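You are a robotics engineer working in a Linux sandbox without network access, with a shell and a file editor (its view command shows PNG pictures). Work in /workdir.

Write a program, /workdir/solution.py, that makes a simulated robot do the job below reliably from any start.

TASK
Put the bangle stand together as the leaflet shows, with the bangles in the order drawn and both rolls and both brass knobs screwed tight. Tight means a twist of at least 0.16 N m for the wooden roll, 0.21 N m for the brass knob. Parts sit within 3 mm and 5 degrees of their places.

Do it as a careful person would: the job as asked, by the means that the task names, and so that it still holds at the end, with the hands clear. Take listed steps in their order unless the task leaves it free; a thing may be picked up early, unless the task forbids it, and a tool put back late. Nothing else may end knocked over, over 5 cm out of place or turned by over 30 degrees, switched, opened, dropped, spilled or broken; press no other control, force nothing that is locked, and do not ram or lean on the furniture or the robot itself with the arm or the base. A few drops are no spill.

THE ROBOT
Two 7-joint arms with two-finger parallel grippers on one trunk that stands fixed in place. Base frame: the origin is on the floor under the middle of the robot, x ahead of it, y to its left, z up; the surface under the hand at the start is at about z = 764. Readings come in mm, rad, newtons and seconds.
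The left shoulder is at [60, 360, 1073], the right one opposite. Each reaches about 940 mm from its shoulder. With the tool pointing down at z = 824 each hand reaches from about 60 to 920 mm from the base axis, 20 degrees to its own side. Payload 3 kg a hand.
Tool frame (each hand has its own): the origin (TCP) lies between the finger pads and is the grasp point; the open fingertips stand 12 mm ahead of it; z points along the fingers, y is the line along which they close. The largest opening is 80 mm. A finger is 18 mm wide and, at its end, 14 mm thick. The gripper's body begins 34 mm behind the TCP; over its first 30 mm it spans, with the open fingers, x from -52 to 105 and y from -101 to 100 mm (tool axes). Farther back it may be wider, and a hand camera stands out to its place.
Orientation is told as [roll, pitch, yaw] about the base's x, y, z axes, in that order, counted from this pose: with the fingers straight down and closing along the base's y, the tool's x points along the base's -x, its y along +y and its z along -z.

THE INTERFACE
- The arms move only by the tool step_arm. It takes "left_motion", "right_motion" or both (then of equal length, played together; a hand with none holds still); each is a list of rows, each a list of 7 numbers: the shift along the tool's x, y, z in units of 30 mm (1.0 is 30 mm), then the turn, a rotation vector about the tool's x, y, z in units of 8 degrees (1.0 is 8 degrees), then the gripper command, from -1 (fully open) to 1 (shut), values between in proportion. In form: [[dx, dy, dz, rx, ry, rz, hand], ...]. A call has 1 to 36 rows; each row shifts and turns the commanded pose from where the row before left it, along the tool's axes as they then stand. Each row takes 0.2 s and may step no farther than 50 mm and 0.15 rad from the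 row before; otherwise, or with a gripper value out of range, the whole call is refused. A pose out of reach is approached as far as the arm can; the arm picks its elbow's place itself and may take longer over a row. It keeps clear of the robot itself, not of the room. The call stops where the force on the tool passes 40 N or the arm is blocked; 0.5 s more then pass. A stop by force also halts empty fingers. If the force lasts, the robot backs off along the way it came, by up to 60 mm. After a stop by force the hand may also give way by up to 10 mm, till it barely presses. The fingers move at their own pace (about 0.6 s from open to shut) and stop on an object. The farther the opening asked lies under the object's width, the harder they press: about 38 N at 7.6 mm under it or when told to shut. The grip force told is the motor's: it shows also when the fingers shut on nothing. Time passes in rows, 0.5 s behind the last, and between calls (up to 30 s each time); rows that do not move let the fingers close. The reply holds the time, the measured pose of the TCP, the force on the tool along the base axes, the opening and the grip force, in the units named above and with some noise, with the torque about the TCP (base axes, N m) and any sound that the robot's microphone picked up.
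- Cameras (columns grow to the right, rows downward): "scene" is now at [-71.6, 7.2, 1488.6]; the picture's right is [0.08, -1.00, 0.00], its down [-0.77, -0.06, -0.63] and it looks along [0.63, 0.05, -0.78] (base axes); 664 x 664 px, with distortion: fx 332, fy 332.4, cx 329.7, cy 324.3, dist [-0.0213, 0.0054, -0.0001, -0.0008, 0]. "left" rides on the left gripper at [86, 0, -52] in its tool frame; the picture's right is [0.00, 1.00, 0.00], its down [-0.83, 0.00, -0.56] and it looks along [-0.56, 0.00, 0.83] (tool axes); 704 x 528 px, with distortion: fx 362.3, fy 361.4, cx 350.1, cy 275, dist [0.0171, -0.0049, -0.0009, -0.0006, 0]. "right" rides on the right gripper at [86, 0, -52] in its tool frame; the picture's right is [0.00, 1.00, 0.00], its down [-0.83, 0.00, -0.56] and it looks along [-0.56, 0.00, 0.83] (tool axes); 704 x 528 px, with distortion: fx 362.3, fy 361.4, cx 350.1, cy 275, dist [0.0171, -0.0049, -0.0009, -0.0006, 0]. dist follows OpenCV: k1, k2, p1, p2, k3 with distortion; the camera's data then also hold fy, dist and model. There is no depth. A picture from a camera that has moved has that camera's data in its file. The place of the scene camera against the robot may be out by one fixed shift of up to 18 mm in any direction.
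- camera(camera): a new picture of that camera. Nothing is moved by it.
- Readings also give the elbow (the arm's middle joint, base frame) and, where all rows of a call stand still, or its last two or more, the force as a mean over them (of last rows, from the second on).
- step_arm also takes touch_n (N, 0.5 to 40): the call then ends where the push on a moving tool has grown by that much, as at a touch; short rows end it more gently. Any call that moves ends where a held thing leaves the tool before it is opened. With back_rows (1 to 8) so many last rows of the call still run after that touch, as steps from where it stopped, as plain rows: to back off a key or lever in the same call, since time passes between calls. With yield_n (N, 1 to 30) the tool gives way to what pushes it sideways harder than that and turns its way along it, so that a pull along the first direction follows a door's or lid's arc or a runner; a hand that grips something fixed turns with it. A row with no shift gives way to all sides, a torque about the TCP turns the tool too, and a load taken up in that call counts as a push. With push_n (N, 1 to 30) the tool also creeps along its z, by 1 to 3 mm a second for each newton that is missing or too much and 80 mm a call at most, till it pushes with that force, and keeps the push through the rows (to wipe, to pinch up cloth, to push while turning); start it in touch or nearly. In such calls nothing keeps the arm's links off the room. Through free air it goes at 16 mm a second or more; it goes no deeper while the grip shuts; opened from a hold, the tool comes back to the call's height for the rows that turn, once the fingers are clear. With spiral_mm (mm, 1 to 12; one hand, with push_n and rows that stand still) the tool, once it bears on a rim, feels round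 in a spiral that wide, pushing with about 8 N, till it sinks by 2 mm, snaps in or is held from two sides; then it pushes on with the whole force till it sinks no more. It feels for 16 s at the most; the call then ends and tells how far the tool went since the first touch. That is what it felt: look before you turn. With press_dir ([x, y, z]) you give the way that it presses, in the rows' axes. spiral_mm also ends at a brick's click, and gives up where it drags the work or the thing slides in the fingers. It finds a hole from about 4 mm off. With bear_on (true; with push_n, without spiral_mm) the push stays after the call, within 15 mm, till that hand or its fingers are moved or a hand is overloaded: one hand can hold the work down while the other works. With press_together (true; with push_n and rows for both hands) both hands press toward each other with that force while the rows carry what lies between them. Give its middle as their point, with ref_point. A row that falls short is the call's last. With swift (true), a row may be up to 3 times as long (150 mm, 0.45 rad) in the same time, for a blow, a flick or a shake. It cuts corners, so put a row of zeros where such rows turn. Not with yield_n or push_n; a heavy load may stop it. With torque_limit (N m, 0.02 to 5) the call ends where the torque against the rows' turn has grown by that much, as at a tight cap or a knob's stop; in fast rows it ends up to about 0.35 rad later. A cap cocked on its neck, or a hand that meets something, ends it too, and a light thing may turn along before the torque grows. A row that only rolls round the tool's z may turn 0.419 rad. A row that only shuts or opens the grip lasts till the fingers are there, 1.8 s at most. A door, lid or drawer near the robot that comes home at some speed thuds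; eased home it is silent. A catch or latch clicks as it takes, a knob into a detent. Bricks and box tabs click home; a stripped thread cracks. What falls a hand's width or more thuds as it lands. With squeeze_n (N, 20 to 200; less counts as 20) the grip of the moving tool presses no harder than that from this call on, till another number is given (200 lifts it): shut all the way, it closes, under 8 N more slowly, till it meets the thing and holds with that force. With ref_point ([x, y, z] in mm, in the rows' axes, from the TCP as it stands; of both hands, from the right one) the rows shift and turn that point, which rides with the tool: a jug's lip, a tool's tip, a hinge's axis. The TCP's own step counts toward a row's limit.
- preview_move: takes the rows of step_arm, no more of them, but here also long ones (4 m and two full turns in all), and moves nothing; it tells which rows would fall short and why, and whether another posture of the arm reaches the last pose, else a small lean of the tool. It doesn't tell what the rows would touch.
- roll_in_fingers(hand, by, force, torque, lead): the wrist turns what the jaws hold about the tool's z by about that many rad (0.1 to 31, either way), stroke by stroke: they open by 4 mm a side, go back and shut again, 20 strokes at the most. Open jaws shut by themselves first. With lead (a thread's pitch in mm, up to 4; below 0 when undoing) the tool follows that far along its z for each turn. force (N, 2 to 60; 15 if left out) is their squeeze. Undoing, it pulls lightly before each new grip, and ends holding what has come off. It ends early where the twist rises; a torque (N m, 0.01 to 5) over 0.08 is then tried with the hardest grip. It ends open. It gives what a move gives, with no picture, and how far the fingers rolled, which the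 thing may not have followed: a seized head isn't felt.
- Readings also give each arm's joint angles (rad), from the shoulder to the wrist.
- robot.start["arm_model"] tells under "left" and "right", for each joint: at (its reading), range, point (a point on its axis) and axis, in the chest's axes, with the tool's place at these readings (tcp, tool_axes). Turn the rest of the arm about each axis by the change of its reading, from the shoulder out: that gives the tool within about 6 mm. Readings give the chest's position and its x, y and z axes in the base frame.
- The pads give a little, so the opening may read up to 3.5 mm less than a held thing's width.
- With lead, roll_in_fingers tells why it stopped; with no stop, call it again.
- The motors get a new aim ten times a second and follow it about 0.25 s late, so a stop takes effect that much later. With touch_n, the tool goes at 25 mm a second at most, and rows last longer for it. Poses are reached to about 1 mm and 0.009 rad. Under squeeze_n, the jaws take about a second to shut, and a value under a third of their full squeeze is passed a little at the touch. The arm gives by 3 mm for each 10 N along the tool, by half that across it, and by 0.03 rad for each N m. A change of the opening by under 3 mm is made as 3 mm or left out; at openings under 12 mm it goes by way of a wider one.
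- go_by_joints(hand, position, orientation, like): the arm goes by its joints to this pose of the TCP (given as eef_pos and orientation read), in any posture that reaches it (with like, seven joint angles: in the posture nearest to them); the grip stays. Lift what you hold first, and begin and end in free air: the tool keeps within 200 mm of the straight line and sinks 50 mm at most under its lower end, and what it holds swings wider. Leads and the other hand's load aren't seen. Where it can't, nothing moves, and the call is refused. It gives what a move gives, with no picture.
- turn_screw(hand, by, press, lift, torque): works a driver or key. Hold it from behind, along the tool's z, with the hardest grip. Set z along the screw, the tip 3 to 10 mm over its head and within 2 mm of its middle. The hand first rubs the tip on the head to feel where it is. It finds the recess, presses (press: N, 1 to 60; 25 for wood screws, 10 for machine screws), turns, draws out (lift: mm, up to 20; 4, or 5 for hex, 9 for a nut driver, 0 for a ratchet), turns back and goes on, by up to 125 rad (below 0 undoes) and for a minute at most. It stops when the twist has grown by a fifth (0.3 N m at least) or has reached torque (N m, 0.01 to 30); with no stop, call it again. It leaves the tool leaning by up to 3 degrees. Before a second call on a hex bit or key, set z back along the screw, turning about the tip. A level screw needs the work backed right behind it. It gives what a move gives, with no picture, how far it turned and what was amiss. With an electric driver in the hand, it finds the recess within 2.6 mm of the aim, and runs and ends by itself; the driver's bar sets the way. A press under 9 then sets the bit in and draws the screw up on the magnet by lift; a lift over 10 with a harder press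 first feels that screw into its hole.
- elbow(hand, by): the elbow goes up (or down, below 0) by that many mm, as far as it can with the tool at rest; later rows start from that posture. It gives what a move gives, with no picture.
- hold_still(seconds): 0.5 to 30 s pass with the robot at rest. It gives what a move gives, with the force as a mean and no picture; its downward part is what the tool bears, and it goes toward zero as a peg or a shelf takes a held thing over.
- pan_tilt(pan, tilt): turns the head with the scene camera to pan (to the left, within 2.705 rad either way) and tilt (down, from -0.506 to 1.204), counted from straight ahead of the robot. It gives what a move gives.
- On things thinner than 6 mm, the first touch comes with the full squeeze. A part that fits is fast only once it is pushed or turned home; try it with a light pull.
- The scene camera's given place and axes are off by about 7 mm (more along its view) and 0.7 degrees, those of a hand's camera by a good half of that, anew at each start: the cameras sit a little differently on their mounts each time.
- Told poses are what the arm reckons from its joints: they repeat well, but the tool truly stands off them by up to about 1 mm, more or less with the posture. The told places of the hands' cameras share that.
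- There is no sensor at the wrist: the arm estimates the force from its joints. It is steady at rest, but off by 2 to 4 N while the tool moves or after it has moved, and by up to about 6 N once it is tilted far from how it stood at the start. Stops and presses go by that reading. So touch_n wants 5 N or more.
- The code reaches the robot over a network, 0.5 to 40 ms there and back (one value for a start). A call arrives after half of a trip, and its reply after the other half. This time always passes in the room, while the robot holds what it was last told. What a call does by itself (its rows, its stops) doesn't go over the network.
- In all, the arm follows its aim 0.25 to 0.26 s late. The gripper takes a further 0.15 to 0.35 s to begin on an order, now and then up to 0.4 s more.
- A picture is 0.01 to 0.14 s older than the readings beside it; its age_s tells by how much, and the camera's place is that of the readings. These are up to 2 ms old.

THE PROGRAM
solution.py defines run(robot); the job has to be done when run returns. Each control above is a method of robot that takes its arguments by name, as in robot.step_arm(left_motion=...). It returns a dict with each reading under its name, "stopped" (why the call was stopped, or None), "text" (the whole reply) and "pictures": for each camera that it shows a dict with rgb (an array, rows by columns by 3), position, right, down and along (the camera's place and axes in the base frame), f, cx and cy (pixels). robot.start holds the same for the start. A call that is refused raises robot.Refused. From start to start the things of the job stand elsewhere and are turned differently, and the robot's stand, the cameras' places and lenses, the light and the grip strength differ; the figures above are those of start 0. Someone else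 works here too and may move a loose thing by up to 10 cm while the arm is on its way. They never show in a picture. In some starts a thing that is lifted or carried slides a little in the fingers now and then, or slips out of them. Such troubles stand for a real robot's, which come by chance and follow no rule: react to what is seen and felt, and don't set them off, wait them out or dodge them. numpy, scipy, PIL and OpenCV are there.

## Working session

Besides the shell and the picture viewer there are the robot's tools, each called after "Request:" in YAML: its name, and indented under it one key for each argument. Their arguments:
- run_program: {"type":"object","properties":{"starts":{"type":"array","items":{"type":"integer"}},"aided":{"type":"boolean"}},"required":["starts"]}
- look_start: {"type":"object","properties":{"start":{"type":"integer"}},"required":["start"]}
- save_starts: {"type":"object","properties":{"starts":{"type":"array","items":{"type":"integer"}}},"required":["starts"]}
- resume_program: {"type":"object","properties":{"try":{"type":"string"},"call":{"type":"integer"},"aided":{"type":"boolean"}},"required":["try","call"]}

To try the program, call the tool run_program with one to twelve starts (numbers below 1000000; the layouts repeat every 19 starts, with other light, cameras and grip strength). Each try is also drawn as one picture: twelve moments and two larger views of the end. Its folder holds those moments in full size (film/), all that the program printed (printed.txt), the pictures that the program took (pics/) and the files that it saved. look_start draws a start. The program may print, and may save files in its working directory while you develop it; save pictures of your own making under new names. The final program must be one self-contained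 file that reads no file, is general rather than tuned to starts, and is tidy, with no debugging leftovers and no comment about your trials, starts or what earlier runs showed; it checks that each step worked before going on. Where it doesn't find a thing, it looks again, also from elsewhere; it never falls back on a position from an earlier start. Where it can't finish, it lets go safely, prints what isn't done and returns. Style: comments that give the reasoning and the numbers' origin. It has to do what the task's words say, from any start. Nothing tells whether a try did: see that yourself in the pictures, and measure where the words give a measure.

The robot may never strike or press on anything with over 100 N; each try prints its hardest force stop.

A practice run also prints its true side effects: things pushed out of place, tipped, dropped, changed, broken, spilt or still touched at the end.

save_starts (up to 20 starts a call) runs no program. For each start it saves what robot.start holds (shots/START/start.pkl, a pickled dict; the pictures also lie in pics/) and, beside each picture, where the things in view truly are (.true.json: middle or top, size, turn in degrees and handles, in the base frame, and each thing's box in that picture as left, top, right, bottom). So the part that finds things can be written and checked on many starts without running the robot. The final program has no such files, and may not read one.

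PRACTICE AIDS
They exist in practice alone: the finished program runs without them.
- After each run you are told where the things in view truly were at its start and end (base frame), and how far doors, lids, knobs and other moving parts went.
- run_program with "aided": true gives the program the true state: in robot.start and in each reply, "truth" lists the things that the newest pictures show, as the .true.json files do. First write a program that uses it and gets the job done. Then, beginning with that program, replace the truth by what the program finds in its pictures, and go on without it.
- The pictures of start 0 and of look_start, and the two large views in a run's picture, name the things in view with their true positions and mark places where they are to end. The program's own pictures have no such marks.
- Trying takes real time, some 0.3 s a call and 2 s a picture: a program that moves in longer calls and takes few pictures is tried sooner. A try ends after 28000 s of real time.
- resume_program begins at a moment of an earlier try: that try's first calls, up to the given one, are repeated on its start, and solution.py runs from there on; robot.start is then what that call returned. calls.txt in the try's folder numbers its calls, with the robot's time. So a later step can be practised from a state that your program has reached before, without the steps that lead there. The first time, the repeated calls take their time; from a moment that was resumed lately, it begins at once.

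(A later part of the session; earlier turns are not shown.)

```bash
cd /workdir/dev; cat d_see.py e_arm.py
```

```text
# ---------------------------------------------------------------- what is on the table

def yaws(start, stop, step, stance=np.eye(4)):
    return [pose(turn=angle * DEG * Z) @ stance for angle in np.arange(start, stop, step)]


def on_its_side(radius, middle):
    return pose(radius * Z, 90 * DEG * Y) @ pose(-middle * Z)


# For each kind: the ways it can rest, and how many places the search proposes.
STANCES = {
    'board': (yaws(-12, 12, 1), 10),
    'leaflet': (yaws(-20, 21, 2), 40),
    'base': (yaws(-90, 90, 6), 12),
    'bar': (yaws(-90, 90, 6), 30),
    'bangle': ([np.eye(4)], 16),
    'knob': ([np.eye(4)] + yaws(0, 360, 30, on_its_side(KNOB_RADIUS, KNOB_HEIGHT / 2)), 60),
    'roll': ([np.eye(4)] + yaws(0, 360, 10, on_its_side(ROLL_RADIUS, ROLL_BODY / 2)), 200),
}
KIT = {'bar': 1, 'bangle': 6, 'knob': 2, 'roll': 2}

# Hues (see View.tone) less that of the kit's board, which cancels light and colour cast, and their spreads.
HUES = {
    'base': ((0.02, -0.28), (0.35, 0.2)), 'bar': ((0.06, -0.26), (0.4, 0.22)),
    'roll': ((-0.08, -0.04), (0.15, 0.2)), 'knob': ((0.06, 0.92), (0.25, 0.45)),
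    'red bangle': ((1.2, -0.2), (0.7, 0.4)), 'blue bangle': ((-0.65, -1.2), (0.45, 0.55)),
    'yellow bangle': ((0.03, 1.5), (0.35, 1.0)), 'white bangle': ((-0.23, -0.33), (0.2, 0.2)),
    'green bangle': ((-1.0, 0.15), (0.6, 0.6)), 'purple bangle': ((0.4, -1.4), (0.4, 0.6)),
}
# True things show 0.4 to 0.85 of their edges, chance likenesses of the right hue a third at most.
SEEN = 0.34


class Part:
    def __init__(self, kind, frame):
        self.kind, self.name, self.frame, self.shape = kind, kind, frame, SHAPES[kind]

    @property
    def middle(self):
        body = self.shape.solids[0]
        return apply(self.frame, (body.min(0) + body.max(0)) / 2)

    @property
    def cloud(self):
        return apply(self.frame, self.shape.skin)

    @property
    def occluder(self):
        return self.shape, self.frame, 1.0

    def covers(self, points, margin=0):
        """Which points lie over or under the box round the thing."""
        local = apply(inverse(self.frame), points)
        return (np.abs(local - self.shape.middle) < (self.shape.high - self.shape.low) / 2 + margin)[..., :2].all(-1)

    def overlaps(self, others):
        return any(np.linalg.norm(self.cloud[:, :2] - other.middle[:2], axis=1).min() < 6
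                   or np.linalg.norm(self.middle[:2] - other.middle[:2]) < 20 for other in others)


class Room:
    """What is known of the table: the board, the leaflet, the stand so far, loose parts and clutter."""

    def __init__(self):
        self.board = self.leaflet = self.base = None
        # The last part on the stand is pending as long as it is not yet checked or tight.
        self.built, self.loose, self.pending = [], [], None
        self.clutter = np.zeros((0, 3))
        self.board_hue = {}

    def things(self, without=None):
        return [part for part in (self.leaflet, self.base, *self.built, *self.loose) if part and part is not without]

    def ground(self, points, margin=0):
        """The height of the table, the board or the base under each point."""
        heights = np.full(np.shape(points)[:-1], float(TABLE_Z))
        for part, thickness in ((self.board, BOARD_HEIGHT), (self.base, BASE_HEIGHT)):
            if part:
                heights += thickness * part.covers(points, margin)
        return heights

    def move_stand(self, frame):
        change = frame @ inverse(self.base.frame)
        for part in (self.base, *self.built):
            part.frame = change @ part.frame

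    def fit_finished(self, kinds, guess, views, error):
        """Fits the stand's finished parts of some kinds as one thing. Gives the base's pose and the score."""
        fitted = [part for part in (self.base, *self.built) if part.kind in kinds and part is not self.pending]
        change = guess @ inverse(self.base.frame)
        others = [(part.shape, change @ part.frame, 1) for part in self.built if part not in fitted]
        return fit(stand_shape(tuple(part.kind for part in fitted)), guess, views, error, others=others)

    def fit_stand(self, guess, views, shift):
        """Fits the stand as standing level on the board. Gives the base's pose and the score."""
        # The base looks the same after half a turn; it has not been turned that far.
        turn = wrapped(2 * heading(guess[:3, 0]) - 2 * heading(self.base.frame[:3, 0])) / 2 + heading(self.base.frame[:3, 0])
        guess = pose([*guess[:2, 3], TABLE_Z + BOARD_HEIGHT], turn * Z)
        frame, score = self.fit_finished(('base', 'roll', 'bar'), guess, views, (shift, shift, 0.7, 0.15, 0.15, shift))
        if len(self.built) > 2 and score > SEEN:
            # The rolls are what further parts go on, so they have the last word.
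            finer, share = self.fit_finished(('roll',), frame, views, (1, 1, 0.5, 0.1, 0.1, 0.5))
            frame = finer if share > SEEN else frame
        return frame, score

    def occluders(self, part):
        return [other.occluder for other in self.things(part)
                if other is self.leaflet or np.linalg.norm(other.middle - part.middle) < 170]

    def name_by_hue(self, part, views):
        """Names the part after the hue that it shows most, and gives that hue's share."""
        core = apply(part.frame, part.shape.core)
        leaflet = [self.leaflet.occluder] if self.leaflet else []
        pixels = [view.project(core[view.open_to(core, [(view.fingers, view.tool, 2), *leaflet])]) for view in views]
        hues = [sample(view.tone, shown[None])[0, :, 1:] - self.board_hue[view.hand]
                for view, shown in zip(views, pixels) if len(shown)]
        if not hues:
            return 0
        shares = {name: (np.linalg.norm((np.vstack(hues) - hue) / spread, axis=1) < 1).mean()
                  for name, (hue, spread) in HUES.items() if name.endswith(part.kind)}
        # Every bangle is white where it gleams, so any colour outweighs white.
        part.name = max(shares, key=lambda name: shares[name] * (0.25 if 'white' in name else 1))
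        return shares[part.name] * (2 if part.kind == 'bangle' else 1)

    def rested(self, part):
        """The part's pose when it lies level on what is under its middle."""
        axis, middle = part.frame[:3, 2], part.middle
        level = np.sign(axis[2]) * Z if abs(axis[2]) > 0.7 else unit(axis * [1, 1, 0])
        frame = pose(middle, np.arccos(min(axis @ level, 1)) * unit(np.cross(axis, level))) @ shifted(part.frame, -middle)
        return raised(frame, self.ground(middle) - apply(frame, part.shape.corners)[:, 2].min())

    def refine(self, part, views, shift, turn):
        """Fits a loose part as lying level or, if that is clearly better, as propped on something."""
        others = self.occluders(part)
        frame, score = fit(part.shape, self.rested(part), views, (shift, shift, 0.7, 0.3, 0.3, turn), others=others)
        if part.kind == 'knob':
            # A knob that has fallen may lie on its dome.
            over = frame @ pose(KNOB_HEIGHT * Z, np.pi * Y)
            over, better = fit(part.shape, over, views, (shift, shift, 0.7, 0.3, 0.3, turn), others=others)
            if better > score + 0.12 * np.sign(frame[2, 2].round()):
                part.frame, frame, score = over, over, better
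        if score > 0.25:
            doubt = 0.04 if np.ptp(self.ground(apply(frame, part.shape.skin))) else 0.15
            for guess in (raised(frame, 3), part.frame):
                tilted, better = fit(part.shape, guess, views, (shift, shift, 4, 7, 7, turn), others=others)
                if better > score + doubt:
                    frame, score = tilted, better - doubt
        part.frame = frame
        return score

    def search(self, kind, views, low, high):
        """The things of one kind between two corners of the table, the best seen first."""
        stances, count = STANCES[kind]
        plain, found = kind in ('board', 'leaflet'), []
        leaflet = [self.leaflet.occluder] if self.leaflet and not plain else []
        for guess in likely_poses(SHAPES[kind], stances, views, low, high, count):
            part = Part(kind, raised(guess, TABLE_Z if plain else self.ground(guess[:3, 3])))
            if plain:
                part.frame, score = fit(part.shape, part.frame, views, (7, 7, 0.7, 0.3, 0.3, 1.5))
            elif part.overlaps(self.loose) or self.name_by_hue(part, views) < 0.2:
                continue
            else:
                score = self.refine(part, views, 4, 6) * (self.name_by_hue(part, views) > 0.35)
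            # A few straight edges at the border of a picture or of the leaflet prove little.
            shown = np.any([view.open_to(part.cloud[::10], leaflet) for view in views], 0).mean()
            unusual = kind == 'knob' and lean(part.frame) > 1
            found.append((score * min(1, shown / (0.4 if plain else 0.9)) - 0.12 * unusual, part))
        best = []
        for score, part in sorted(found, key=lambda each: -each[0]):
            alike = [other for other in best + self.built if other.name == part.name]
            if score > SEEN and not (alike and kind == 'bangle') and not part.overlaps(alike + best + self.loose):
                best.append(part)
        return best

    def take_in(self, views):
        """Finds everything anew in views that cover the table. Tells whether board and base are there."""
        self.loose = []
        if self.board:
            frame, score = fit(self.board.shape, self.board.frame, views, (3, 3, 0.7, 0.1, 0.1, 0.5))
            self.board = Part('board', frame) if score > SEEN else None
        self.board = self.board or next(iter(self.search('board', views, (380, -350), (950, 350))), None)
        if not self.board:
            return False
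        for view in views:
            # The views disagree by a millimetre or two; the board's edges bring them together.
            seen, score = fit(self.board.shape, self.board.frame, [view], (2, 2, 1, 0.15, 0.15, 0.2))
            if score > SEEN:
                view.camera = self.board.frame @ inverse(seen) @ view.camera
        for hand in {view.hand for view in views} - set(self.board_hue):
            tones = [sample(view.tone, pixels[None])[0, view.inside(pixels)] for view in views
                     for pixels in [view.project(self.board.cloud[::50])] if view.hand == hand]
            self.board_hue[hand] = np.median(np.vstack(tones), 0)[1:]
        centre = self.board.middle[:2]
        low, high = np.maximum(centre - (380, 520), MAP_CORNER), centre + (350, 520)
        self.leaflet, *_ = self.search('leaflet', views, centre + (120, -300), centre + (400, 300)) + [self.leaflet]

        self.base = self.base or Part('base', self.board.frame)
        stances, count = STANCES['base']
        guesses = likely_poses(self.base.shape, stances, views, centre - BOARD_HALF, centre + BOARD_HALF, count)
        fits = [self.fit_stand(guess, views, 4) for guess in [self.base.frame, *guesses]]
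        frame, score = max(((frame, score * (self.name_by_hue(Part('base', frame), views) > 0.3)) for frame, score in fits),
                           key=lambda result: result[1])
        if score < SEEN:
            return False
        self.move_stand(frame)
        for kind, count in KIT.items():
            count -= sum(part.kind == kind for part in self.built)
            if count:
                self.loose += self.search(kind, views, low, high)[:count]
        self.find_clutter(views)
        return True

    def find_clutter(self, views):
        """Marks the cells of the map where no view shows bare cloth and no known thing is in the way."""
        cells = MAP_POINTS[::3, ::3]
        on_board = self.board.covers(cells, 15)
        rim = self.board.covers(cells, 90) & ~on_board
        bare, seen = on_board.copy(), np.zeros_like(on_board)
        for view in views:
            tone, shown = [layer[::3, ::3] for layer in view.from_above(view.tone)]
            hidden = np.zeros(view.rgb.shape[:2], np.float32)
            for part in self.things():
                cv2.fillConvexPoly(hidden, cv2.convexHull(np.int32(view.project(part.cloud))), 1)
            shown &= view.from_above(hidden)[0][::3, ::3] < 0.01
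            if (shown & rim).sum() > 100:
                # Shadows darken the cloth by up to a half but hardly change its hue.
                off = tone - np.median(tone[shown & rim], 0)
                tolerance = 0.17 + 0.15 * np.minimum(off[..., 0], 0)
                bare |= shown & (off[..., 0] > -0.7) & (np.linalg.norm(off[..., 1:], axis=2) < tolerance)
                seen |= shown
        # Thin lines and spots under 50 mm are the cloth's pattern.
        marked = cv2.morphologyEx(np.uint8(seen & ~bare), cv2.MORPH_OPEN, np.ones((3, 3)))
        _, labels, boxes, _ = cv2.connectedComponentsWithStats(cv2.morphologyEx(marked, cv2.MORPH_CLOSE, np.ones((3, 3))))
        marked = (labels > 0) & (boxes[labels, 2:4].max(2) * 3 * CELL > 50)
        # Tools and cloths stand about 60 mm high; farther out stand boxes and racks.
        far = ~self.board.covers(cells, np.array([320, 170, 0]))
        self.clutter = np.vstack([cells[marked] + height * Z for height in (10, 27, 44, 60)]
                                 + [cells[marked & far][::4] + height * Z for height in range(90, 260, 30)])

    def obstacles(self, without=None):
        return np.float32(np.vstack([self.clutter] + [part.cloud for part in self.things(without)]))


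# ---------------------------------------------------------------- the arms

DOWN = pose(turn=np.diag([-1, 1, -1]))


def pointing_down(position, yaw=0, pitch=0):
    """A pose of the tool. At yaw 0 its camera is on the robot's side; pitch raises the camera."""
    return pose(position, yaw * Z) @ pose(turn=pitch * Y) @ DOWN


def ramp(value, start, end):
    """A cost that is 0 up to the start and 1 at the end."""
    return max(0, (value - start) / (end - start)) ** 2


def mismatch(a, b):
    """The distance and the angle between two poses."""
    step = inverse(a) @ b
    return np.linalg.norm(step[:3, 3]), np.linalg.norm(rotation_vector(step))


def opening_for(width):
    return min(80, width + 11)


class Trouble(Exception):
    """A step did not work as it should."""


class Arm:
    def __init__(self, robot, name):
        self.robot, self.name = robot, name
        self.side = 1 if name == 'left' else -1
        self.shoulder = np.array([60, 360 * self.side, 1073])
        self.rest = pointing_down((330, 480 * self.side, 1080))
        self.read(robot.start)
        # Rows count from the commanded pose, which is not told; the aim keeps track of it.
        self.aim, self.opening = self.tool, 80
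        self.mount = None
        # The part in the fingers, its pose in the tool's frame, and the grip that took it.
        self.held = self.hold = self.taken = None

    def read(self, reply):
        turn = Rotation.from_euler('xyz', reply[f'{self.name}_orientation']).as_matrix()
        self.tool = pose(reply[f'{self.name}_eef_pos'], turn) @ DOWN
        self.gap = reply[f'{self.name}_finger_gap']
        self.squeeze = reply[f'{self.name}_gripper_force']
        self.torque = reply[f'{self.name}_torque'][2]

    def split(self, tool):
        """A pose's swing from straight down, its yaw, and the wrist's roll from the middle of its range."""
        swing = np.arccos(np.clip(-tool[2, 2], -1, 1)) * unit(np.cross(-Z, tool[:3, 2]))
        yaw = heading(pose(turn=-swing)[:3, :3] @ tool[:3, 1]) - np.pi / 2
        outward = unit((tool[:3, 3] - self.shoulder) * [1, 1, 0])
        # The last joint turns 2.86 rad either way from 45 degrees; a swing to the side uses some of that.
        middle = heading(outward) - self.side * 45 * DEG - 1.2 * swing @ outward
        return swing, middle + wrapped(yaw - middle), wrapped(yaw - middle)

    def upright(self, position, roll):
        """The pose straight down with the wrist rolled that far from the middle of its range."""
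        return pointing_down(position, roll - self.split(pointing_down(position))[2])

    def strain(self, tool):
        """How awkward a pose is: 0 is easy, about 1 is near a limit. The lengths are the arm model's."""
        upper, fore, offset, hand = 327, 393, 88, 207
        z = tool[:3, 2]
        reach = tool[:3, 3] - hand * z - self.shoulder
        wrist = reach - offset * unit(reach - (reach @ z) * z)
        length = np.linalg.norm(wrist)
        if not 220 < length < 713:
            return np.inf
        # With the elbow up the forearm slopes down; the wrist bends back from it by 0.57 rad at most.
        slope = (np.arcsin(-wrist[2] / length) + 12 * DEG
                 + np.arccos((length ** 2 + fore ** 2 - upper ** 2) / (2 * length * fore)))
        back = slope - np.arctan2(-z[2], z @ unit(wrist * [1, 1, 0]))
        roll = abs(self.split(tool)[2])
        if back > 0.5 or roll > 2.7:
            return np.inf
        return ramp(length, 640, 713) + ramp(back, -0.25, 0.4) + ramp(roll, 1.0, 2.7)

    def path(self, start, goal, step=40, turn=0.14):
        """Poses along the straight line to the goal, turning the way that the wrist allows."""
        a, b = [np.r_[tool[:3, 3], swing, yaw] for tool in (start, goal) for swing, yaw, _ in [self.split(tool)]]
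        angle = np.hypot(np.linalg.norm((b - a)[3:6]), (b - a)[6])
        # Swing and yaw can add up to a little more than their hypotenuse, so the rows keep a reserve.
        if np.linalg.norm(a[3:6]) + np.linalg.norm(b[3:6]) > 0.1:
            angle *= 1.25
        count = int(max(np.linalg.norm((b - a)[:3]) / step, angle / turn)) + 1
        return [pose(v[:3], v[3:6]) @ pointing_down((0, 0, 0), v[6]) for v in np.linspace(a, b, count + 1)[1:]]

    def rows(self, poses):
        steps = [inverse(a) @ b for a, b in zip([self.aim, *poses], poses)]
        return {f'{self.name}_motion': [
            np.r_[step[:3, 3] / 30, rotation_vector(step) / (8 * DEG), 1 - self.opening / 40].round(6).tolist()
            for step in steps]}

    def reaches(self, corners):
        """Asks the robot whether the arm can go from where it is through these poses."""
        poses = [each for a, b in zip([self.aim, *corners], corners) for each in self.path(a, b, 500, 0.8)]
        try:
            return 'fall short' not in self.robot.preview_move(**self.rows(poses))['text']
        except self.robot.Refused:
            return False

    def play(self, poses, **options):
        """Moves through the poses, one to a row. Gives the reason if the robot stopped early."""
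        for first in range(0, len(poses), 36):
            batch = poses[first:first + 36]
            try:
                reply = self.robot.step_arm(**self.rows(batch), **options)
            except self.robot.Refused as refusal:
                raise Trouble(f'a move was refused ({refusal})')
            self.read(reply)
            self.aim = self.tool if reply['stopped'] or 'push_n' in options else batch[-1]
            if self.held and not self.holds(self.taken.width):
                lost, self.held = self.held, None
                raise Trouble(f'the {lost.name} slipped out of the fingers')
            if reply['stopped']:
                return reply['stopped']
        return None

    def go(self, goal):
        """Moves through free air."""
        for _ in range(3):
            stop = self.play(self.path(self.aim, goal, 30 if self.held else 45))
            if stop:
                raise Trouble(f'the {self.name} arm was stopped on its way ({stop})')
            distance, angle = mismatch(self.tool, goal)
            if distance < 2 and angle < 0.015:
                return
            self.aim = self.tool
        if distance > 6 or angle > 0.05:
            raise Trouble(f'the {self.name} arm fell short of a pose')

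    def settle(self, goal):
        """Goes to a near pose and adds what is still missing to the aim, as the joints stick by about 1 mm."""
        self.go(goal)
        for _ in range(4):
            distance, angle = mismatch(self.tool, goal)
            if apart(self.tool, goal) < 0.5 and distance < 1.2 and angle < 0.008:
                return
            # The joints jump a little as they come free, so two thirds of the error are enough.
            missing = inverse(self.tool) @ goal
            self.play(self.path(self.aim, self.aim @ pose(0.65 * missing[:3, 3], 0.65 * rotation_vector(missing))))

    def lower(self, by):
        """Goes straight down, slowly, and stops at a touch. Gives the way that was left."""
        goal = raised(self.aim, -by)
        stop = self.play(self.path(self.aim, goal, 4), touch_n=8)
        return self.tool[2, 3] - goal[2, 3] if stop else 0

    def fingers(self, opening):
        self.opening = opening
        self.play([self.aim])

    def wait(self):
        self.play([self.aim] * 4)

    def holds(self, width):
        return self.squeeze > 4 and -4.5 < self.gap - width < 3

    def grip(self, width):
        """Closes the fingers with their full force; tells whether they have a thing of that width."""
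        self.fingers(max(0, width - 12))
        if not self.holds(width):
            self.wait()
        return self.holds(width)

    def release(self, width):
        self.held = None
        self.fingers(opening_for(width))

    def rolled(self, angle, step):
        """Poses that roll the tool about its own z: clockwise, seen from behind, for an angle above 0."""
        return [self.aim @ pose(turn=each * Z) for each in np.linspace(0, angle, int(abs(angle) / step) + 2)[1:]]

    def look(self):
        """A picture from the hand's camera, taken when the arm has come to rest."""
        self.play([self.aim])
        picture = self.robot.camera(camera=self.name)['pictures'][self.name]
        if self.mount is None:
            mount, score = true_mount(View(self.name, picture, self.tool @ CAMERA_MOUNT, self.tool, self.gap))
            if score < 0.55:
                raise Trouble(f'the {self.name} camera does not make out its fingers')
            self.mount = mount
        return View(self.name, picture, self.tool @ self.mount, self.tool, self.gap)
```

```bash
cd /workdir/dev; cat f_plan.py; cat t14.py; cat t15.py
```

```text
# ---------------------------------------------------------------- planning grips and ways

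# For each kind: its width between the fingers, and the heights over its underside at which the TCP
# may take it. The first is for fitting it: the fingertips stay 3 mm over the underside of flat
# parts, and the palm 5 mm over the roll's stud.
WIDTH = {'roll': 42, 'bangle': 59, 'bar': 32, 'knob': 28}
GRIP_HEIGHTS = {'roll': (60, 48, 36), 'bangle': (15,), 'bar': (15,), 'knob': (15.5, 7)}
HOVER = 80

# The tool's pose, the part's pose in the closed hand, the opening before, the width held, and
# whether the part can be put on the stand in this grip.
Grip = collections.namedtuple('Grip', 'tool hold opening width fitting')
# The stance is that in which the part is to be set down; it is None for going on to the stand.
Plan = collections.namedtuple('Plan', 'arm part grip stance')


def box_distance(points, boxes):
    """How near the points come to any of these boxes (below 0: how deep one is inside)."""
    low, high = np.float32(boxes.min(1)), np.float32(boxes.max(1))
    points = points[((points > low.min(0) - 25) & (points < high.max(0) + 25)).all(1)]
    if not len(points):
        return 25
    outside = np.maximum(low - points[:, None], points[:, None] - high)
    return min(25, (np.linalg.norm(outside.clip(0), axis=2) + np.minimum(outside.max(2), 0)).min())


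def cheapest(options, extra):
    """Gives (cost, option) in the order of cost plus extra cost, reckoning the extra only where needed."""
    waiting = []
    for number, (cost, option) in enumerate(sorted(options, key=lambda each: each[0]) + [(np.inf, None)]):
        while waiting and waiting[0][0] <= cost:
            yield heapq.heappop(waiting)[::2]
        if cost == np.inf:
            return
        total = cost + extra(option)
        if total < np.inf:
            heapq.heappush(waiting, (total, number, option))


class Planner:
    """Finds grips and ways for one part among everything else that is in the room now."""

    def __init__(self, room, part=None):
        self.room, self.part, self.points = room, part, room.obstacles(part)

    def near(self, frame, radius):
        return self.points[np.linalg.norm(self.points[:, :2] - np.float32(frame[:2, 3]), axis=1) < radius]

    def headroom(self, tool, boxes):
        corners = apply(tool, boxes.reshape(-1, 3))
        return (corners[:, 2] - self.room.ground(corners, 3)).min()

    def crowding(self, tool, opening, frame=None):
        """The cost of the open hand coming straight down to a pose, round the part if that lies at a frame."""
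        boxes, others, least = hand_boxes(opening), self.near(tool, 300), 25
        if self.headroom(tool, boxes) < 2:
            return np.inf
        for rise in (0, 12, 28, 50, HOVER):
            back = inverse(raised(tool, rise))
            least = min(least, box_distance(apply(back, others), boxes))
            if least < 1 or frame is not None and box_distance(apply(back @ frame, self.part.shape.skin), boxes) < 0.5:
                return np.inf
        return ramp(-least, -15, -3)

    def plain_grips(self):
        """(cost, the tool's pose, the width, whether it is the fitting grip) with the part between the pads."""
        kind, frame = self.part.kind, self.part.frame
        axis = frame[:3, 2]
        lying = abs(axis[2]) < 0.7
        if kind == 'bar':
            anchors = [(y, spin) for y in (0, -30, 30, -60, 60) for spin in (90, 270)]
        else:
            # The spins are counted so that two of them close the fingers level round a lying part.
            level = heading(np.cross(Z, axis) @ frame[:3, :3]) / DEG if lying else 0
            anchors = [(0, level + spin) for spin in range(0, 360, 15)]
        for (y, spin), pitch, height in itertools.product(anchors, range(-165, 181, 15), GRIP_HEIGHTS[kind]):
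            # The nearer the middle a part is taken, the less it swings in the fingers.
            off_middle = abs(y) / 100 + lying * abs(height - self.part.shape.middle[2] + 3) / 60
            yield (off_middle, frame @ pointing_down((0, y, height), spin * DEG, pitch * DEG), WIDTH[kind],
                   (y, pitch, height) == (0, 0, GRIP_HEIGHTS[kind][0]) and not lying)
        if kind == 'roll' and lying:
            # In a tight place a roll can be taken by its stud, 3 mm from its end face ...
            for (_, spin), pitch in itertools.product(anchors, (-90, 90)):
                yield 1.5, frame @ pointing_down((0, 0, ROLL_BODY + 12), spin * DEG, pitch * DEG), 2 * STUD_RADIUS, False
            # ... or by its two ends, the fingertips stopping 2 mm short of the stud.
            for half, pitch in itertools.product((0, np.pi), range(-60, 61, 15)):
                tool = pointing_down(self.part.middle, heading(axis) + np.pi / 2 + half, pitch * DEG)
                yield 2, tool @ pose(-(14 + STUD_RADIUS) * Z), ROLL_BODY, False

    def grips(self):
        """(cost, Grip) for all ways to take the part that keep the fingertips off the ground."""
        for cost, tool, width, fitting in self.plain_grips():
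            tilt, sideways = np.arccos(np.clip(-tool[2, 2], -1, 1)), abs(tool[2, 1])
            if tilt > (62 if self.part.kind in ('roll', 'knob') else 35) * DEG or sideways > 0.35:
                continue
            opening = opening_for(width)
            lift = max(0, 2.5 - self.headroom(tool, hand_boxes(opening)[:2]))
            if lift < 5:
                cost, tool = cost + lift / 4 + 3 * sideways + tilt / 2, raised(tool, lift)
                hold = inverse(tool) @ self.part.frame
                yield cost, Grip(tool, hold, opening, width, fitting)
                # A hand that stands aside with its fingers wide open draws the part out of a tight place.
                for aside in (opening - 80, 80 - opening) if opening < 60 else ():
                    yield cost + 1.5, Grip(tool @ pose(aside / 2 * Y), hold, 80, width, fitting)

    def picks(self, arms, extra):
        """(cost, (arm, grip)) for the grips that fit, cheapest first; extra(arm, grip) adds to the cost."""
        options = []
        for (cost, grip), arm in itertools.product(self.grips(), arms):
            total, hover = cost + extra(arm, grip), raised(grip.tool, HOVER)
            if total < np.inf:
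                distance, angle = mismatch(arm.tool, hover)
                way = min(distance, 100) / 400 + angle / 12
                options.append((total + way + max(arm.strain(grip.tool), arm.strain(hover)), (arm, grip)))
        return cheapest(options, lambda option: self.crowding(option[1].tool, option[1].opening, self.part.frame))

    def spots(self, arms, seat, stance):
        """(cost, frame) for setting the part down in a stance so that it can be taken on to its seat."""
        board, shape = self.room.board, self.part.shape
        tree = cKDTree(self.points[:, :2])
        # The board is known to be bare and level, and so is the strip of table just before it.
        places = apply(board.frame, box([*range(-135, 140, 15), -215, -235], range(-330, 331, 15), (0,)))
        places[:, 2] = self.room.ground(places)
        free = tree.query(places[:, :2])[0]
        costs = (np.exp(-(free - 45) / 15) + 0.3 * ~board.covers(places)
                 + np.linalg.norm(places - seat[:3, 3], axis=1) / 400)
        chosen = []
        for cost, place in sorted(zip(costs, places), key=lambda each: each[0]):
            if len(chosen) < 14 and all(np.linalg.norm(place - other) > 44 for _, other in chosen):
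                chosen.append((cost, place))
        stance = shifted(stance, -apply(stance, shape.middle) * [1, 1, 0])
        stance = raised(stance, -apply(stance, shape.corners)[:, 2].min())
        upright = lean(stance) < 0.7
        # A lying part is taken next at 45 degrees over its top end, an upright one from above.
        height = GRIP_HEIGHTS[self.part.kind][0 if upright else 1] * Z
        opening, spots = opening_for(WIDTH[self.part.kind]), []
        for (cost, place), yaw in itertools.product(chosen, range(0, 360, 15)):
            frame = pose(place, yaw * DEG * Z) @ stance
            cloud = apply(frame, shape.skin[::4])
            if tree.query(cloud[:, :2])[0].min() < 10 or np.ptp(self.room.ground(cloud, 4) + self.room.ground(cloud, -4)):
                continue
            at = apply(frame, height)
            if upright:
                then = min(arm.strain(arm.upright(at, 0)) + arm.strain(arm.upright(seat[:3, 3] + 40 * Z, 0)) for arm in arms)
            else:
                tool = pointing_down(at, heading(frame[:3, 2]), 45 * DEG)
                then = min(arm.strain(tool) for arm in arms) + min(self.crowding(tool, opening), 3)
            spots.append((cost + min(then, 5), frame))
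        return spots

    def places(self, arm, hold, width, spots):
        """(cost, the tool's pose) for setting the held part down at one of the spots, cheapest first."""
        # A round part is the same at any spin, so it is laid down with the side up that the hand is on.
        back = inverse(hold @ pose(turn=heading(hold[2, :3]) * Z * (self.part.kind != 'bar')))
        tools = [(cost, frame @ back) for cost, frame in spots]
        options = [(cost + max(arm.strain(tool), arm.strain(raised(tool, HOVER))), tool)
                   for cost, tool in tools if tool[2, 2] < -0.4]
        return cheapest(options, lambda tool: self.crowding(tool, opening_for(width)))

    def way(self, arm, start, goal, hold=None):
        """The corners of the lowest way from start to goal that passes 15 mm clear of everything."""
        boxes = hand_boxes(arm.opening if hold is None else arm.taken.width)
        bodies = [(np.eye(4), boxes)]
        if hold is not None:
            bodies.append((hold, box(*zip(self.part.shape.low, self.part.shape.high))[None]))

        def clear(tool):
            return all(box_distance(apply(inverse(tool @ offset), self.near(tool, 330)), corners) > 15
                       and self.headroom(tool @ offset, corners) > 15 for offset, corners in bodies)

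        if np.less(mismatch(start, goal), (12, 0.15)).all():
            return [goal]
        for height in range(int(min(start[2, 3], goal[2, 3])), 1120, 12):
            corners = [raised(tool, max(0, height - tool[2, 3])) for tool in (start, goal)]
            if all(clear(tool) for tool in arm.path(*corners, 20, 0.2)[:-1]):
                break
        return [corner for corner, tool in zip(corners, (start, goal)) if corner[2, 3] > tool[2, 3] + 1] + [goal]
# offline planner test with an ideal robot and no pictures
from off import *
g=load('a_geo','b_shapes','c_fit','d_see','e_arm','f_plan','g_job'); globals().update({k:v for k,v in g.items() if not k.startswith('__')})
class Fake:
    class Refused(Exception): pass
    def __init__(s):
        s.T={'left':pointing_down((620,248,1047)),'right':pointing_down((614,-240,1042))}; s.gap={'left':80,'right':80}; s.sq={'left':0,'right':0}; s.n=0; s.rows=0; s.start=s.rep()
    def rep(s,stop=None):
        r={'stopped':stop,'text':'ok'}
        for h,T in s.T.items():
            r[h+'_eef_pos']=T[:3,3]; r[h+'_orientation']=Rotation.from_matrix((T@inverse(DOWN))[:3,:3]).as_euler('xyz'); r[h+'_finger_gap']=s.gap[h]; r[h+'_gripper_force']=s.sq[h]; r[h+'_torque']=[0,0,0]
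        return r
    def step_arm(s,**k):
        h='left' if 'left_motion' in k else 'right'; s.n+=1
        assert 1<=len(k[h+'_motion'])<=36
        for r in k[h+'_motion']:
            r=np.array(r); s.rows+=1
            assert np.linalg.norm(r[:3])*30<=50,r
            a=np.linalg.norm(r[3:6])*8*DEG
            assert a<=0.15 or (a<=0.419 and np.abs(r[:5]).max()<1e-9),r
            s.T[h]=s.T[h]@pose(r[:3]*30,r[3:6]*8*DEG); s.gap[h]=(1-r[6])*40
        return s.rep()
    def preview_move(s,**k): return {'text':'ok'}
def r1(v,n=0): return np.round(np.array(v,float),n).tolist()
def tool_s(arm,T):
    sw,yaw,roll=arm.split(T); return f"{arm.name[0]}{r1(T[:3,3])} sw{r1(sw[:2]/DEG,0)} roll{roll:.1f} st{arm.strain(T):.1f}"
Arm.look=lambda s:None
Arm.holds=lambda s,p:True
Job.inspect=lambda *a:None
Job.see_held=lambda *a:True
Job.see_stand=lambda *a:None
Job.tighten=lambda *a:None
Job.see_pending=lambda *a:np.eye(4)
Job.check_held=lambda *a:None
Job.feel_tip=lambda *a:None
Room.fit_finished=lambda *a:(None,0)
Job.see_seated=lambda *a:np.eye(4)
def survey(j):
    d=pickle.load(open(D+'/room.pk','rb')); r=j.room
    if r.board: raise SystemExit('trouble')
    for a in j.arms: a.go(a.rest)
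    r.board,r.leaflet,r.base=[Part(k,d[k]) for k in('board','leaflet','base')]; r.clutter=d['clutter']; j.home=r.base.frame
    for k,n,f in d['loose']:
        p=Part(k,f); p.name=n; r.loose.append(p)
Job.survey=survey
_take=Job.take
def take(j,arm,part,tool):
    grip,tool=tool,tool.tool
    print('  take',part.name,r1(part.middle),f'L{lean(part.frame)/DEG:.0f}',tool_s(arm,tool),grip[2:4],f'cpu{time.process_time()-t0:.0f}'); _take(j,arm,part,grip)
Job.take=take
_sd=Job.set_down
def sd(j,arm,step,st):
    _sd(j,arm,step,st); p=j.room.loose[-1]; print('    set',r1(p.middle),f'L{lean(p.frame)/DEG:.0f}',tool_s(arm,raised(arm.tool,-HOVER)))
Job.set_down=sd
for D in sorted(glob.glob('/workdir/runs/009_*'))[int(sys.argv[1]):int(sys.argv[2])]:
    print(D); t0=time.process_time(); f=Fake()
    try: Job(f).run()
    except SystemExit as e: print(e)
    print('calls',f.n,'rows',f.rows,f'cpu {time.process_time()-t0:.0f}',flush=True)
from rv import *
import re
def surveys(d):
    looks=[]
    for l in open(f'/workdir/runs/{d}/log.txt'):
        m=re.search(r' look (\d+)',l)
        if m: looks.append(int(m[1]))
        if ' SURVEY ' in l: yield looks[-4:]
def rep(room,V):
    TT=[t for v in V for t in v.truth or []]; o=[]
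    for p in [room.board]+room.things():
        c=apply(p.frame,[96.5,0,0] if p.kind=='leaflet' else p.shape.middle)
        e=min([np.linalg.norm(c[:2]-t['centre'][:2]) for t in TT if t['name'].endswith(p.name)]+[99])
        o.append(f"{p.name[:4]} {getattr(p,'score',0):.2f}/{e:.0f}"[:].replace('0.','.')+(f"L{lean(p.frame)/DEG:.0f}" if lean(p.frame)>.05 else ''))
    return ' '.join(o)
if __name__=='__main__':
  _f=Room.fit_stand
  for d in sys.argv[2:]:
    for i,ns in enumerate(list(surveys(d))[:int(sys.argv[1])]):
        V=[vload(d,n) for n in ns]; room=roomof(V[-1]); S=[]; t0=time.time()
        if i and '98' in d: room.base=None
        def f(*a): r=_f(*a); S.append(r[1]); return r
        Room.fit_stand=f
        ok=room.take_in(V); print(d[-3:],ns[0],ok,f'{time.time()-t0:.0f}s',np.sort(S)[::-1][:4].round(2),rep(room,V),flush=True)
        if i==0: pickle.dump(dict(board=room.board.frame,leaflet=room.leaflet.frame,base=room.base.frame,loose=[(p.kind,p.name,p.frame) for p in room.loose],clutter=room.clutter,hue=room.board_hue),open(f'/workdir/runs/{d}/room.pk','wb'))
```

```bash
cd /workdir/dev; sed -n 1,330p g_job.py
```

```text
# ---------------------------------------------------------------- the job

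Step = collections.namedtuple('Step', 'name where seat')


def steps_of_leaflet():
    """The leaflet's steps, with each part's seat in the base's frame."""
    sides = {'left': STUD_Y, 'right': -STUD_Y}
    bangles = [('red', 'blue'), ('yellow', 'white'), ('green', 'purple')]
    layers = [(('roll', 'roll'), BASE_HEIGHT)] + [
        ([f'{colour} bangle' for colour in pair], BASE_HEIGHT + layer * BANGLE_HEIGHT) for layer, pair in enumerate(bangles)]
    steps = [Step(name, side, pose((0, sides[side], z))) for names, z in layers for name, side in zip(names, sides)]
    return (steps + [Step('bar', 'top', pose((BASE_HEIGHT + ROLL_BODY) * Z))]
            + [Step('knob', side, pose((0, y, BASE_HEIGHT + ROLL_BODY + BAR_HEIGHT))) for side, y in sides.items()])


def stud_tip(step):
    """How far the stud that a step's part goes on stands over that part's seat."""
    return BASE_HEIGHT + (BASE_STUD if step.name == 'roll' else ROLL_LENGTH) - step.seat[2, 3]


# A held part is carried this far over the stud's tip.
CLEAR = 18
UPRIGHT, LYING = np.eye(4), on_its_side(0, 0)
# The twists that the task asks for (N m), and what is added for the error of the arm's torque reading.
TIGHT, TWIST_DOUBT = {'roll': 0.16, 'knob': 0.21}, 0.1
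# The fingers sink by up to 3 mm under the push; from this height they touch neither stud nor bar.
SCREW_HEIGHT = {'roll': 60.5, 'knob': 17}
# A stroke runs between these rolls of the wrist, which keep 0.65 rad from the last joint's ends.
STROKE = 2.2
# A part sinks on its stud until the threads meet: four turns before it is home for a roll, six for a knob.
PITCH, TURNS = 1.25, {'roll': 4, 'knob': 6}
# From so far to either side of a seat the camera sees the studs past the held part and the fingers.
ASIDE = {'roll': 35, 'bangle': 15, 'bar': 66, 'knob': 30}
# A hole finds its stud from about 2 mm off. After a miss the aim is moved about, in the tool's x and y.
AIMS = [(0, 0, 0), (-1.5, 0, 0), (1.5, 0, 0), (0, 1.5, 0), (0, -1.5, 0)]
# To reach round the bangles on the stand the hand leans 66 degrees, its TCP 3 mm short of the roll's axis.
# From these heights over the base the pads cover the lower two bangles and the upper two, while
# the hand keeps about 3 mm from base, roll and bar.
PINCHES = [pointing_down((-3, 0, height), np.pi, 66 * DEG) for height in (17, 28)]
STAND_OFF = shifted(PINCHES[0], (-80, 0, 30))
# The pictures measure a bangle's place to about 0.7 mm; this keeps it within the 3 mm allowed.
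CENTRED = 2.2


class Job:
    def __init__(self, robot):
        self.robot, self.room = robot, Room()
        self.arms = [Arm(robot, 'left'), Arm(robot, 'right')]
        self.surveys = 0
        # How far the pending part has been screwed.
        self.screwed = 0
        # Where the base stood at first, and a part that was let go on the stand but not seen there.
        self.home = self.missed = None

    # ------------------------------------------------------------ moving and looking

    def travel(self, arm, goal):
        self.make_room_for(arm)
        for corner in Planner(self.room, arm.held).way(arm, arm.aim, goal, arm.hold if arm.held else None):
            arm.go(corner)

    def park(self, arm):
        if mismatch(arm.tool, arm.rest)[0] > 20:
            corners = [raised(arm.aim, max(0, arm.rest[2, 3] - arm.aim[2, 3])), arm.rest]
            if self.room.board:
                corners = Planner(self.room).way(arm, arm.aim, arm.rest)
            for corner in corners:
                arm.go(corner)

    def make_room_for(self, arm):
        self.park(self.arms[self.arms[0] is arm])

    def survey(self):
        """Each hand looks down on its half of the table and ahead to the back, from other places each time."""
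        x, y = self.room.board.middle[:2] if self.room.board else (640, -20)
        dx, dy = [(0, 0), (-60, 50), (30, -70)][self.surveys % 3]
        self.surveys += 1
        views = []
        for arm in self.arms:
            self.park(arm)
        for arm in self.arms:
            arm.fingers(80)
            for ahead, aside, pitch in ((x - 55, 215, 34), (min(x + 95, 700), 170, 12)):
                arm.go(pointing_down((min(ahead + dx, 710), y + arm.side * (aside + dy), 1080), 0, pitch * DEG))
                views.append(arm.look())
            arm.go(arm.rest)
        if not self.room.take_in(views):
            raise Trouble('the base is not in sight')
        if self.home is None or apart(self.home, self.room.base.frame) > 40:
            self.home = self.room.base.frame

    def inspect(self, arm, part):
        """Looks at a loose part and its neighbours from just above."""
        view, name, before = arm.look(), part.name, part.frame
        # A lying part may have rolled a little.
        for shift in (4, 11):
            part.frame = before
            if (self.room.refine(part, [view], shift, 5) > (0.6 if part.kind == 'bar' else 0.45)
                    and self.room.name_by_hue(part, [view]) > 0.25 and part.name == name):
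                break
        else:
            raise Trouble(f'the {name} is not where it was')
        for other in self.room.loose:
            if other is not part and np.linalg.norm(other.middle - part.middle) < 120:
                before = other.frame
                if not view.inside(view.project(other.cloud)).all() or self.room.refine(other, [view], 3, 3) < 0.5:
                    other.frame = before

    def see_held(self, arm, view, felt=False):
        """Finds how the part lies in the fingers, which leave it free to slide and to swing about their line.

        If it is felt how far the part sticks out, that is left as it is.
        """
        part, guess = arm.held, view.tool @ arm.hold
        for slide, swing in ((2.5, 4), (8, 14)):
            shifts = slide, 0.4, 0.05 if felt and slide < 8 else slide
            frame, score = fit(part.shape, guess, [view], (*shifts, 0.7, swing, 0.7), view.tool)
            if part.kind == 'knob' and mismatch(guess, frame)[1] < 5 * DEG:
                # A knob is so round that a swing of a few degrees is as likely an error of the fit.
                frame, score = fit(part.shape, guess, [view], (*shifts, 0.1, 0.1, 0.1), view.tool)
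            if score > 0.45:
                arm.hold = inverse(view.tool) @ frame
                view.riding.append((part.shape, frame, 1.5))
                return True
        return False

    def see_stand(self, view, about=None):
        """Finds the stand anew; it may have been turned clockwise about a stud that was screwed on."""
        best = None, 0
        for angle in [0] if about is None else np.arange(0, -90, -6) * DEG:
            result = self.room.fit_stand(spun(self.room.base.frame, angle, about), [view], 3.5)
            best = max(best, result, key=lambda each: each[1])
            if best[1] > 0.5 and angle < 0:
                break
        if best[1] < SEEN:
            raise Trouble('the stand is not where it was')
        self.room.move_stand(best[0])

    # ------------------------------------------------------------ fetching a part

    def over_seat(self, arm, part, hold, step):
        """The spin at which the part best goes on its seat, and the cost of that for the arm."""
        seat, back = self.room.base.frame @ step.seat, inverse(hold)

        def cost(spin):
            tool = raised(seat @ pose(turn=spin * Z), stud_tip(step) + CLEAR) @ back
            if part.kind in TIGHT:
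                return arm.strain(arm.upright(tool[:3, 3], 0)) + abs(arm.split(tool)[2] - STROKE) / 10
            return arm.strain(tool) + abs(arm.split(tool)[2]) / 20

        return min((cost(spin), spin) for spin in np.arange(0, 360, 180 if part.kind == 'bar' else 5) * DEG)[::-1]

    def plan_direct(self, part, step):
        """A grip in which the part can go straight on to its seat."""
        seat = raised(self.room.base.frame @ step.seat, stud_tip(step) + CLEAR)
        onward = {arm: 2 * arm.strain(arm.upright(seat[:3, 3] + GRIP_HEIGHTS[part.kind][0] * Z, 0)) for arm in self.arms}
        picks = Planner(self.room, part).picks(self.arms, lambda arm, grip: onward[arm] if grip.fitting else np.inf)
        for _, (arm, grip) in itertools.islice(picks, 8):
            spin, cost = self.over_seat(arm, part, grip.hold, step)
            self.make_room_for(arm)
            hover = raised(grip.tool, HOVER)
            if cost < np.inf and arm.reaches([hover, grip.tool, hover, seat @ pose(turn=spin * Z) @ inverse(grip.hold)]):
                return Plan(arm, part, grip, None)
        return None

    def plan_move(self, part, step, stance):
        """A grip in which the part can be set down at a free spot, upright or lying."""
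        planner = Planner(self.room, part)

        def tilt_after(_, grip):
            angle = abs(np.pi - lean(grip.hold) - lean(stance))
            return angle / 2 if angle < 62 * DEG else np.inf

        spots, previews = None, 0
        for _, (arm, grip) in itertools.islice(planner.picks(self.arms, tilt_after), 25):
            spots = spots or planner.spots(self.arms, self.room.base.frame @ step.seat, stance)
            places = [place for _, place in itertools.islice(planner.places(arm, grip.hold, grip.width, spots), 2)]
            if places and previews < 10:
                self.make_room_for(arm)
                previews += 1
                there = [raised(grip.tool, HOVER), grip.tool, raised(grip.tool, HOVER)]
                if arm.reaches(there) and any(arm.reaches(there + [raised(place, HOVER), place]) for place in places):
                    return Plan(arm, part, grip, stance)
        return None

    def plans(self, step, begun):
        """Ways to get on with a step, the shortest first (None where there is no such way)."""
        base = self.room.base.frame
        parts = sorted((part for part in self.room.loose if part.name == step.name),
                       key=lambda part: (part not in begun, part.middle @ base[:3, 1] * -np.sign(step.seat[1, 3])))
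        if not parts:
            raise Trouble(f'no {step.name} is in sight')
        for part in parts:
            yield self.plan_direct(part, step)
            yield self.plan_move(part, step, UPRIGHT)
            if lean(part.frame) > 1:
                yield self.plan_move(part, step, LYING)
        # No finger fits beside the part: its neighbours have to go first.
        distances = {other: np.linalg.norm(other.middle - parts[0].middle) for other in self.room.loose}
        for other in sorted(distances, key=distances.get)[1:]:
            if distances[other] < 130 and other not in begun:
                yield self.plan_move(other, step, LYING if 1 < lean(other.frame) < 2 else UPRIGHT)

    def fetch(self, step):
        """Gets the step's part straight into a hand that reaches its seat, by way of free spots if need be."""
        inspected, begun = None, []
        for _ in range(14):
            plan = next(filter(None, self.plans(step, begun)), None)
            if not plan:
                raise Trouble(f'no grip fits the {step.name}')
            arm, part, grip, stance = plan
            known = part is inspected and apart(arm.tool, grip.tool) < 40
            if arm.opening != grip.opening:
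                arm.fingers(grip.opening)
            self.travel(arm, raised(grip.tool, HOVER))
            if not known:
                self.inspect(arm, part)
                inspected = part
                continue
            self.take(arm, part, grip)
            if stance is None:
                return arm
            self.set_down(arm, step, stance)
            inspected, begun = None, begun + [part]
        raise Trouble(f'the {step.name} does not get nearer to its seat')

    def take(self, arm, part, grip):
        left = arm.lower(HOVER)
        if 0 < left < 3:
            arm.go(raised(arm.tool, 1.5))
        if left >= 3 or not arm.grip(grip.width):
            arm.fingers(grip.opening)
            arm.go(raised(grip.tool, HOVER))
            raise Trouble(f'the fingers did not get the {part.name}')
        self.room.loose.remove(part)
        arm.held, arm.hold, arm.taken = part, grip.hold, grip
        arm.go(raised(grip.tool, 35))

    def set_down(self, arm, step, stance):
        """Sets the held part down at a free spot or, if there is none, where it came from."""
        part, width = arm.held, arm.taken.width
        self.see_held(arm, arm.look())
        planner = Planner(self.room, part)
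        spots = planner.spots(self.arms, self.room.base.frame @ step.seat, stance)
        places = (tool for _, tool in itertools.islice(planner.places(arm, arm.hold, width, spots), 12))
        tool = next((tool for tool in places if arm.reaches([raised(tool, HOVER), tool])), arm.taken.tool)
        before = arm.hold
        self.travel(arm, raised(tool, 30))
        if self.see_held(arm, arm.look()) and mismatch(before, arm.hold)[1] < 25 * DEG:
            tool = tool @ before @ inverse(arm.hold)
            arm.go(raised(tool, 30))
        if arm.lower(34) > 12:
            arm.go(raised(tool, 40))
            raise Trouble(f'something is in the way of the {part.name}')
        part.frame = arm.tool @ arm.hold
        part.frame = self.room.rested(part)
        if stance is LYING:
            # Fingers that stay close for a moment keep the part from rolling away.
            arm.release(width - 8)
            arm.wait()
        arm.release(width)
        self.room.loose.append(part)
        arm.go(raised(arm.tool, HOVER))

    # ------------------------------------------------------------ fitting a part

    def seated(self, arm, step):
        """The tool's pose with the held part on its seat."""
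        return self.room.base.frame @ step.seat @ inverse(arm.hold)

    def check_held(self, arm, felt=False):
        """Takes a picture and makes sure that the part is still held as it has to be for fitting."""
        part, view = arm.held, arm.look()
        if not self.see_held(arm, view, felt):
            raise Trouble(f'the {part.name} cannot be made out in the fingers')
        tcp = inverse(arm.hold)[:3, 3] - GRIP_HEIGHTS[part.kind][0] * Z
        if arm.hold[2, 2] > -np.cos(12 * DEG) or np.hypot(*tcp[:2]) > (20 if part.kind == 'bar' else 6) or not -3 < tcp[2] < 8:
            raise Trouble(f'the {part.name} has slid in the fingers')
        return view

    def line_up(self, arm, step):
        """Finds the held part and its stud in pictures from either side, which together tell the depth."""
        kind, views = arm.held.kind, []
        lookouts = [pose(side * ASIDE[kind] * Y) for side in (1, -1)]
        for lookout in sorted(lookouts, key=lambda each: apart(self.seated(arm, step) @ each, arm.tool)):
            self.travel(arm, raised(self.seated(arm, step), stud_tip(step) + CLEAR) @ lookout)
            views.append(self.check_held(arm))
            self.see_stand(views[-1])
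        # The arm's reckoning of its height is off by up to 2 mm, so here the stand's height is left free.
        frame, score = self.room.fit_finished(('base', 'roll') if kind == 'roll' else ('roll',), self.room.base.frame,
                                              views, (1.5, 1.5, 2, 0.1, 0.1, 1))
        if score > SEEN:
            self.room.move_stand(frame)
        self.travel(arm, raised(self.seated(arm, step), stud_tip(step) + CLEAR))

    def feel_tip(self, arm, step):
        """Touches the stud with the part's flat underside, beside the hole, to learn how far it sticks out.

        The pictures tell that to about 2 mm, but a knob sinks only 3.5 mm until its thread begins.
        """
        on_tip = raised(self.seated(arm, step), stud_tip(step))
        arm.settle(raised(on_tip, 6) @ pose(8 * Y))
        touched = arm.lower(14)
        more = arm.tool[2, 3] - on_tip[2, 3]
        arm.go(raised(arm.tool, 6))
        if not touched or abs(more) > 4.5:
            raise Trouble(f'the stud for the {step.name} is not where it is seen')
        arm.hold = shifted(arm.hold, more * Z)

    def come_down(self, arm, step, aim, depth):
        """Lowers the held part until it touches, or to a depth under the stud's tip. Gives how deep it got."""
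        threaded = step.name in TIGHT
        if threaded:
            self.feel_tip(arm, step)
        self.check_held(arm, threaded)
        on_tip = raised(self.seated(arm, step), stud_tip(step)) @ pose(aim)
        arm.settle(raised(on_tip, 4))
        arm.lower(4 + depth)
        if threaded:
            # A steady push lets the chamfers find each other.
            arm.play([arm.aim] * 4, push_n=10)
        return on_tip[2, 3] - arm.tool[2, 3]

    def let_go_on_stand(self, arm, step, height=0):
        part = arm.held
        arm.release(arm.taken.width)
        part.frame = raised(self.room.base.frame @ step.seat, height)
```

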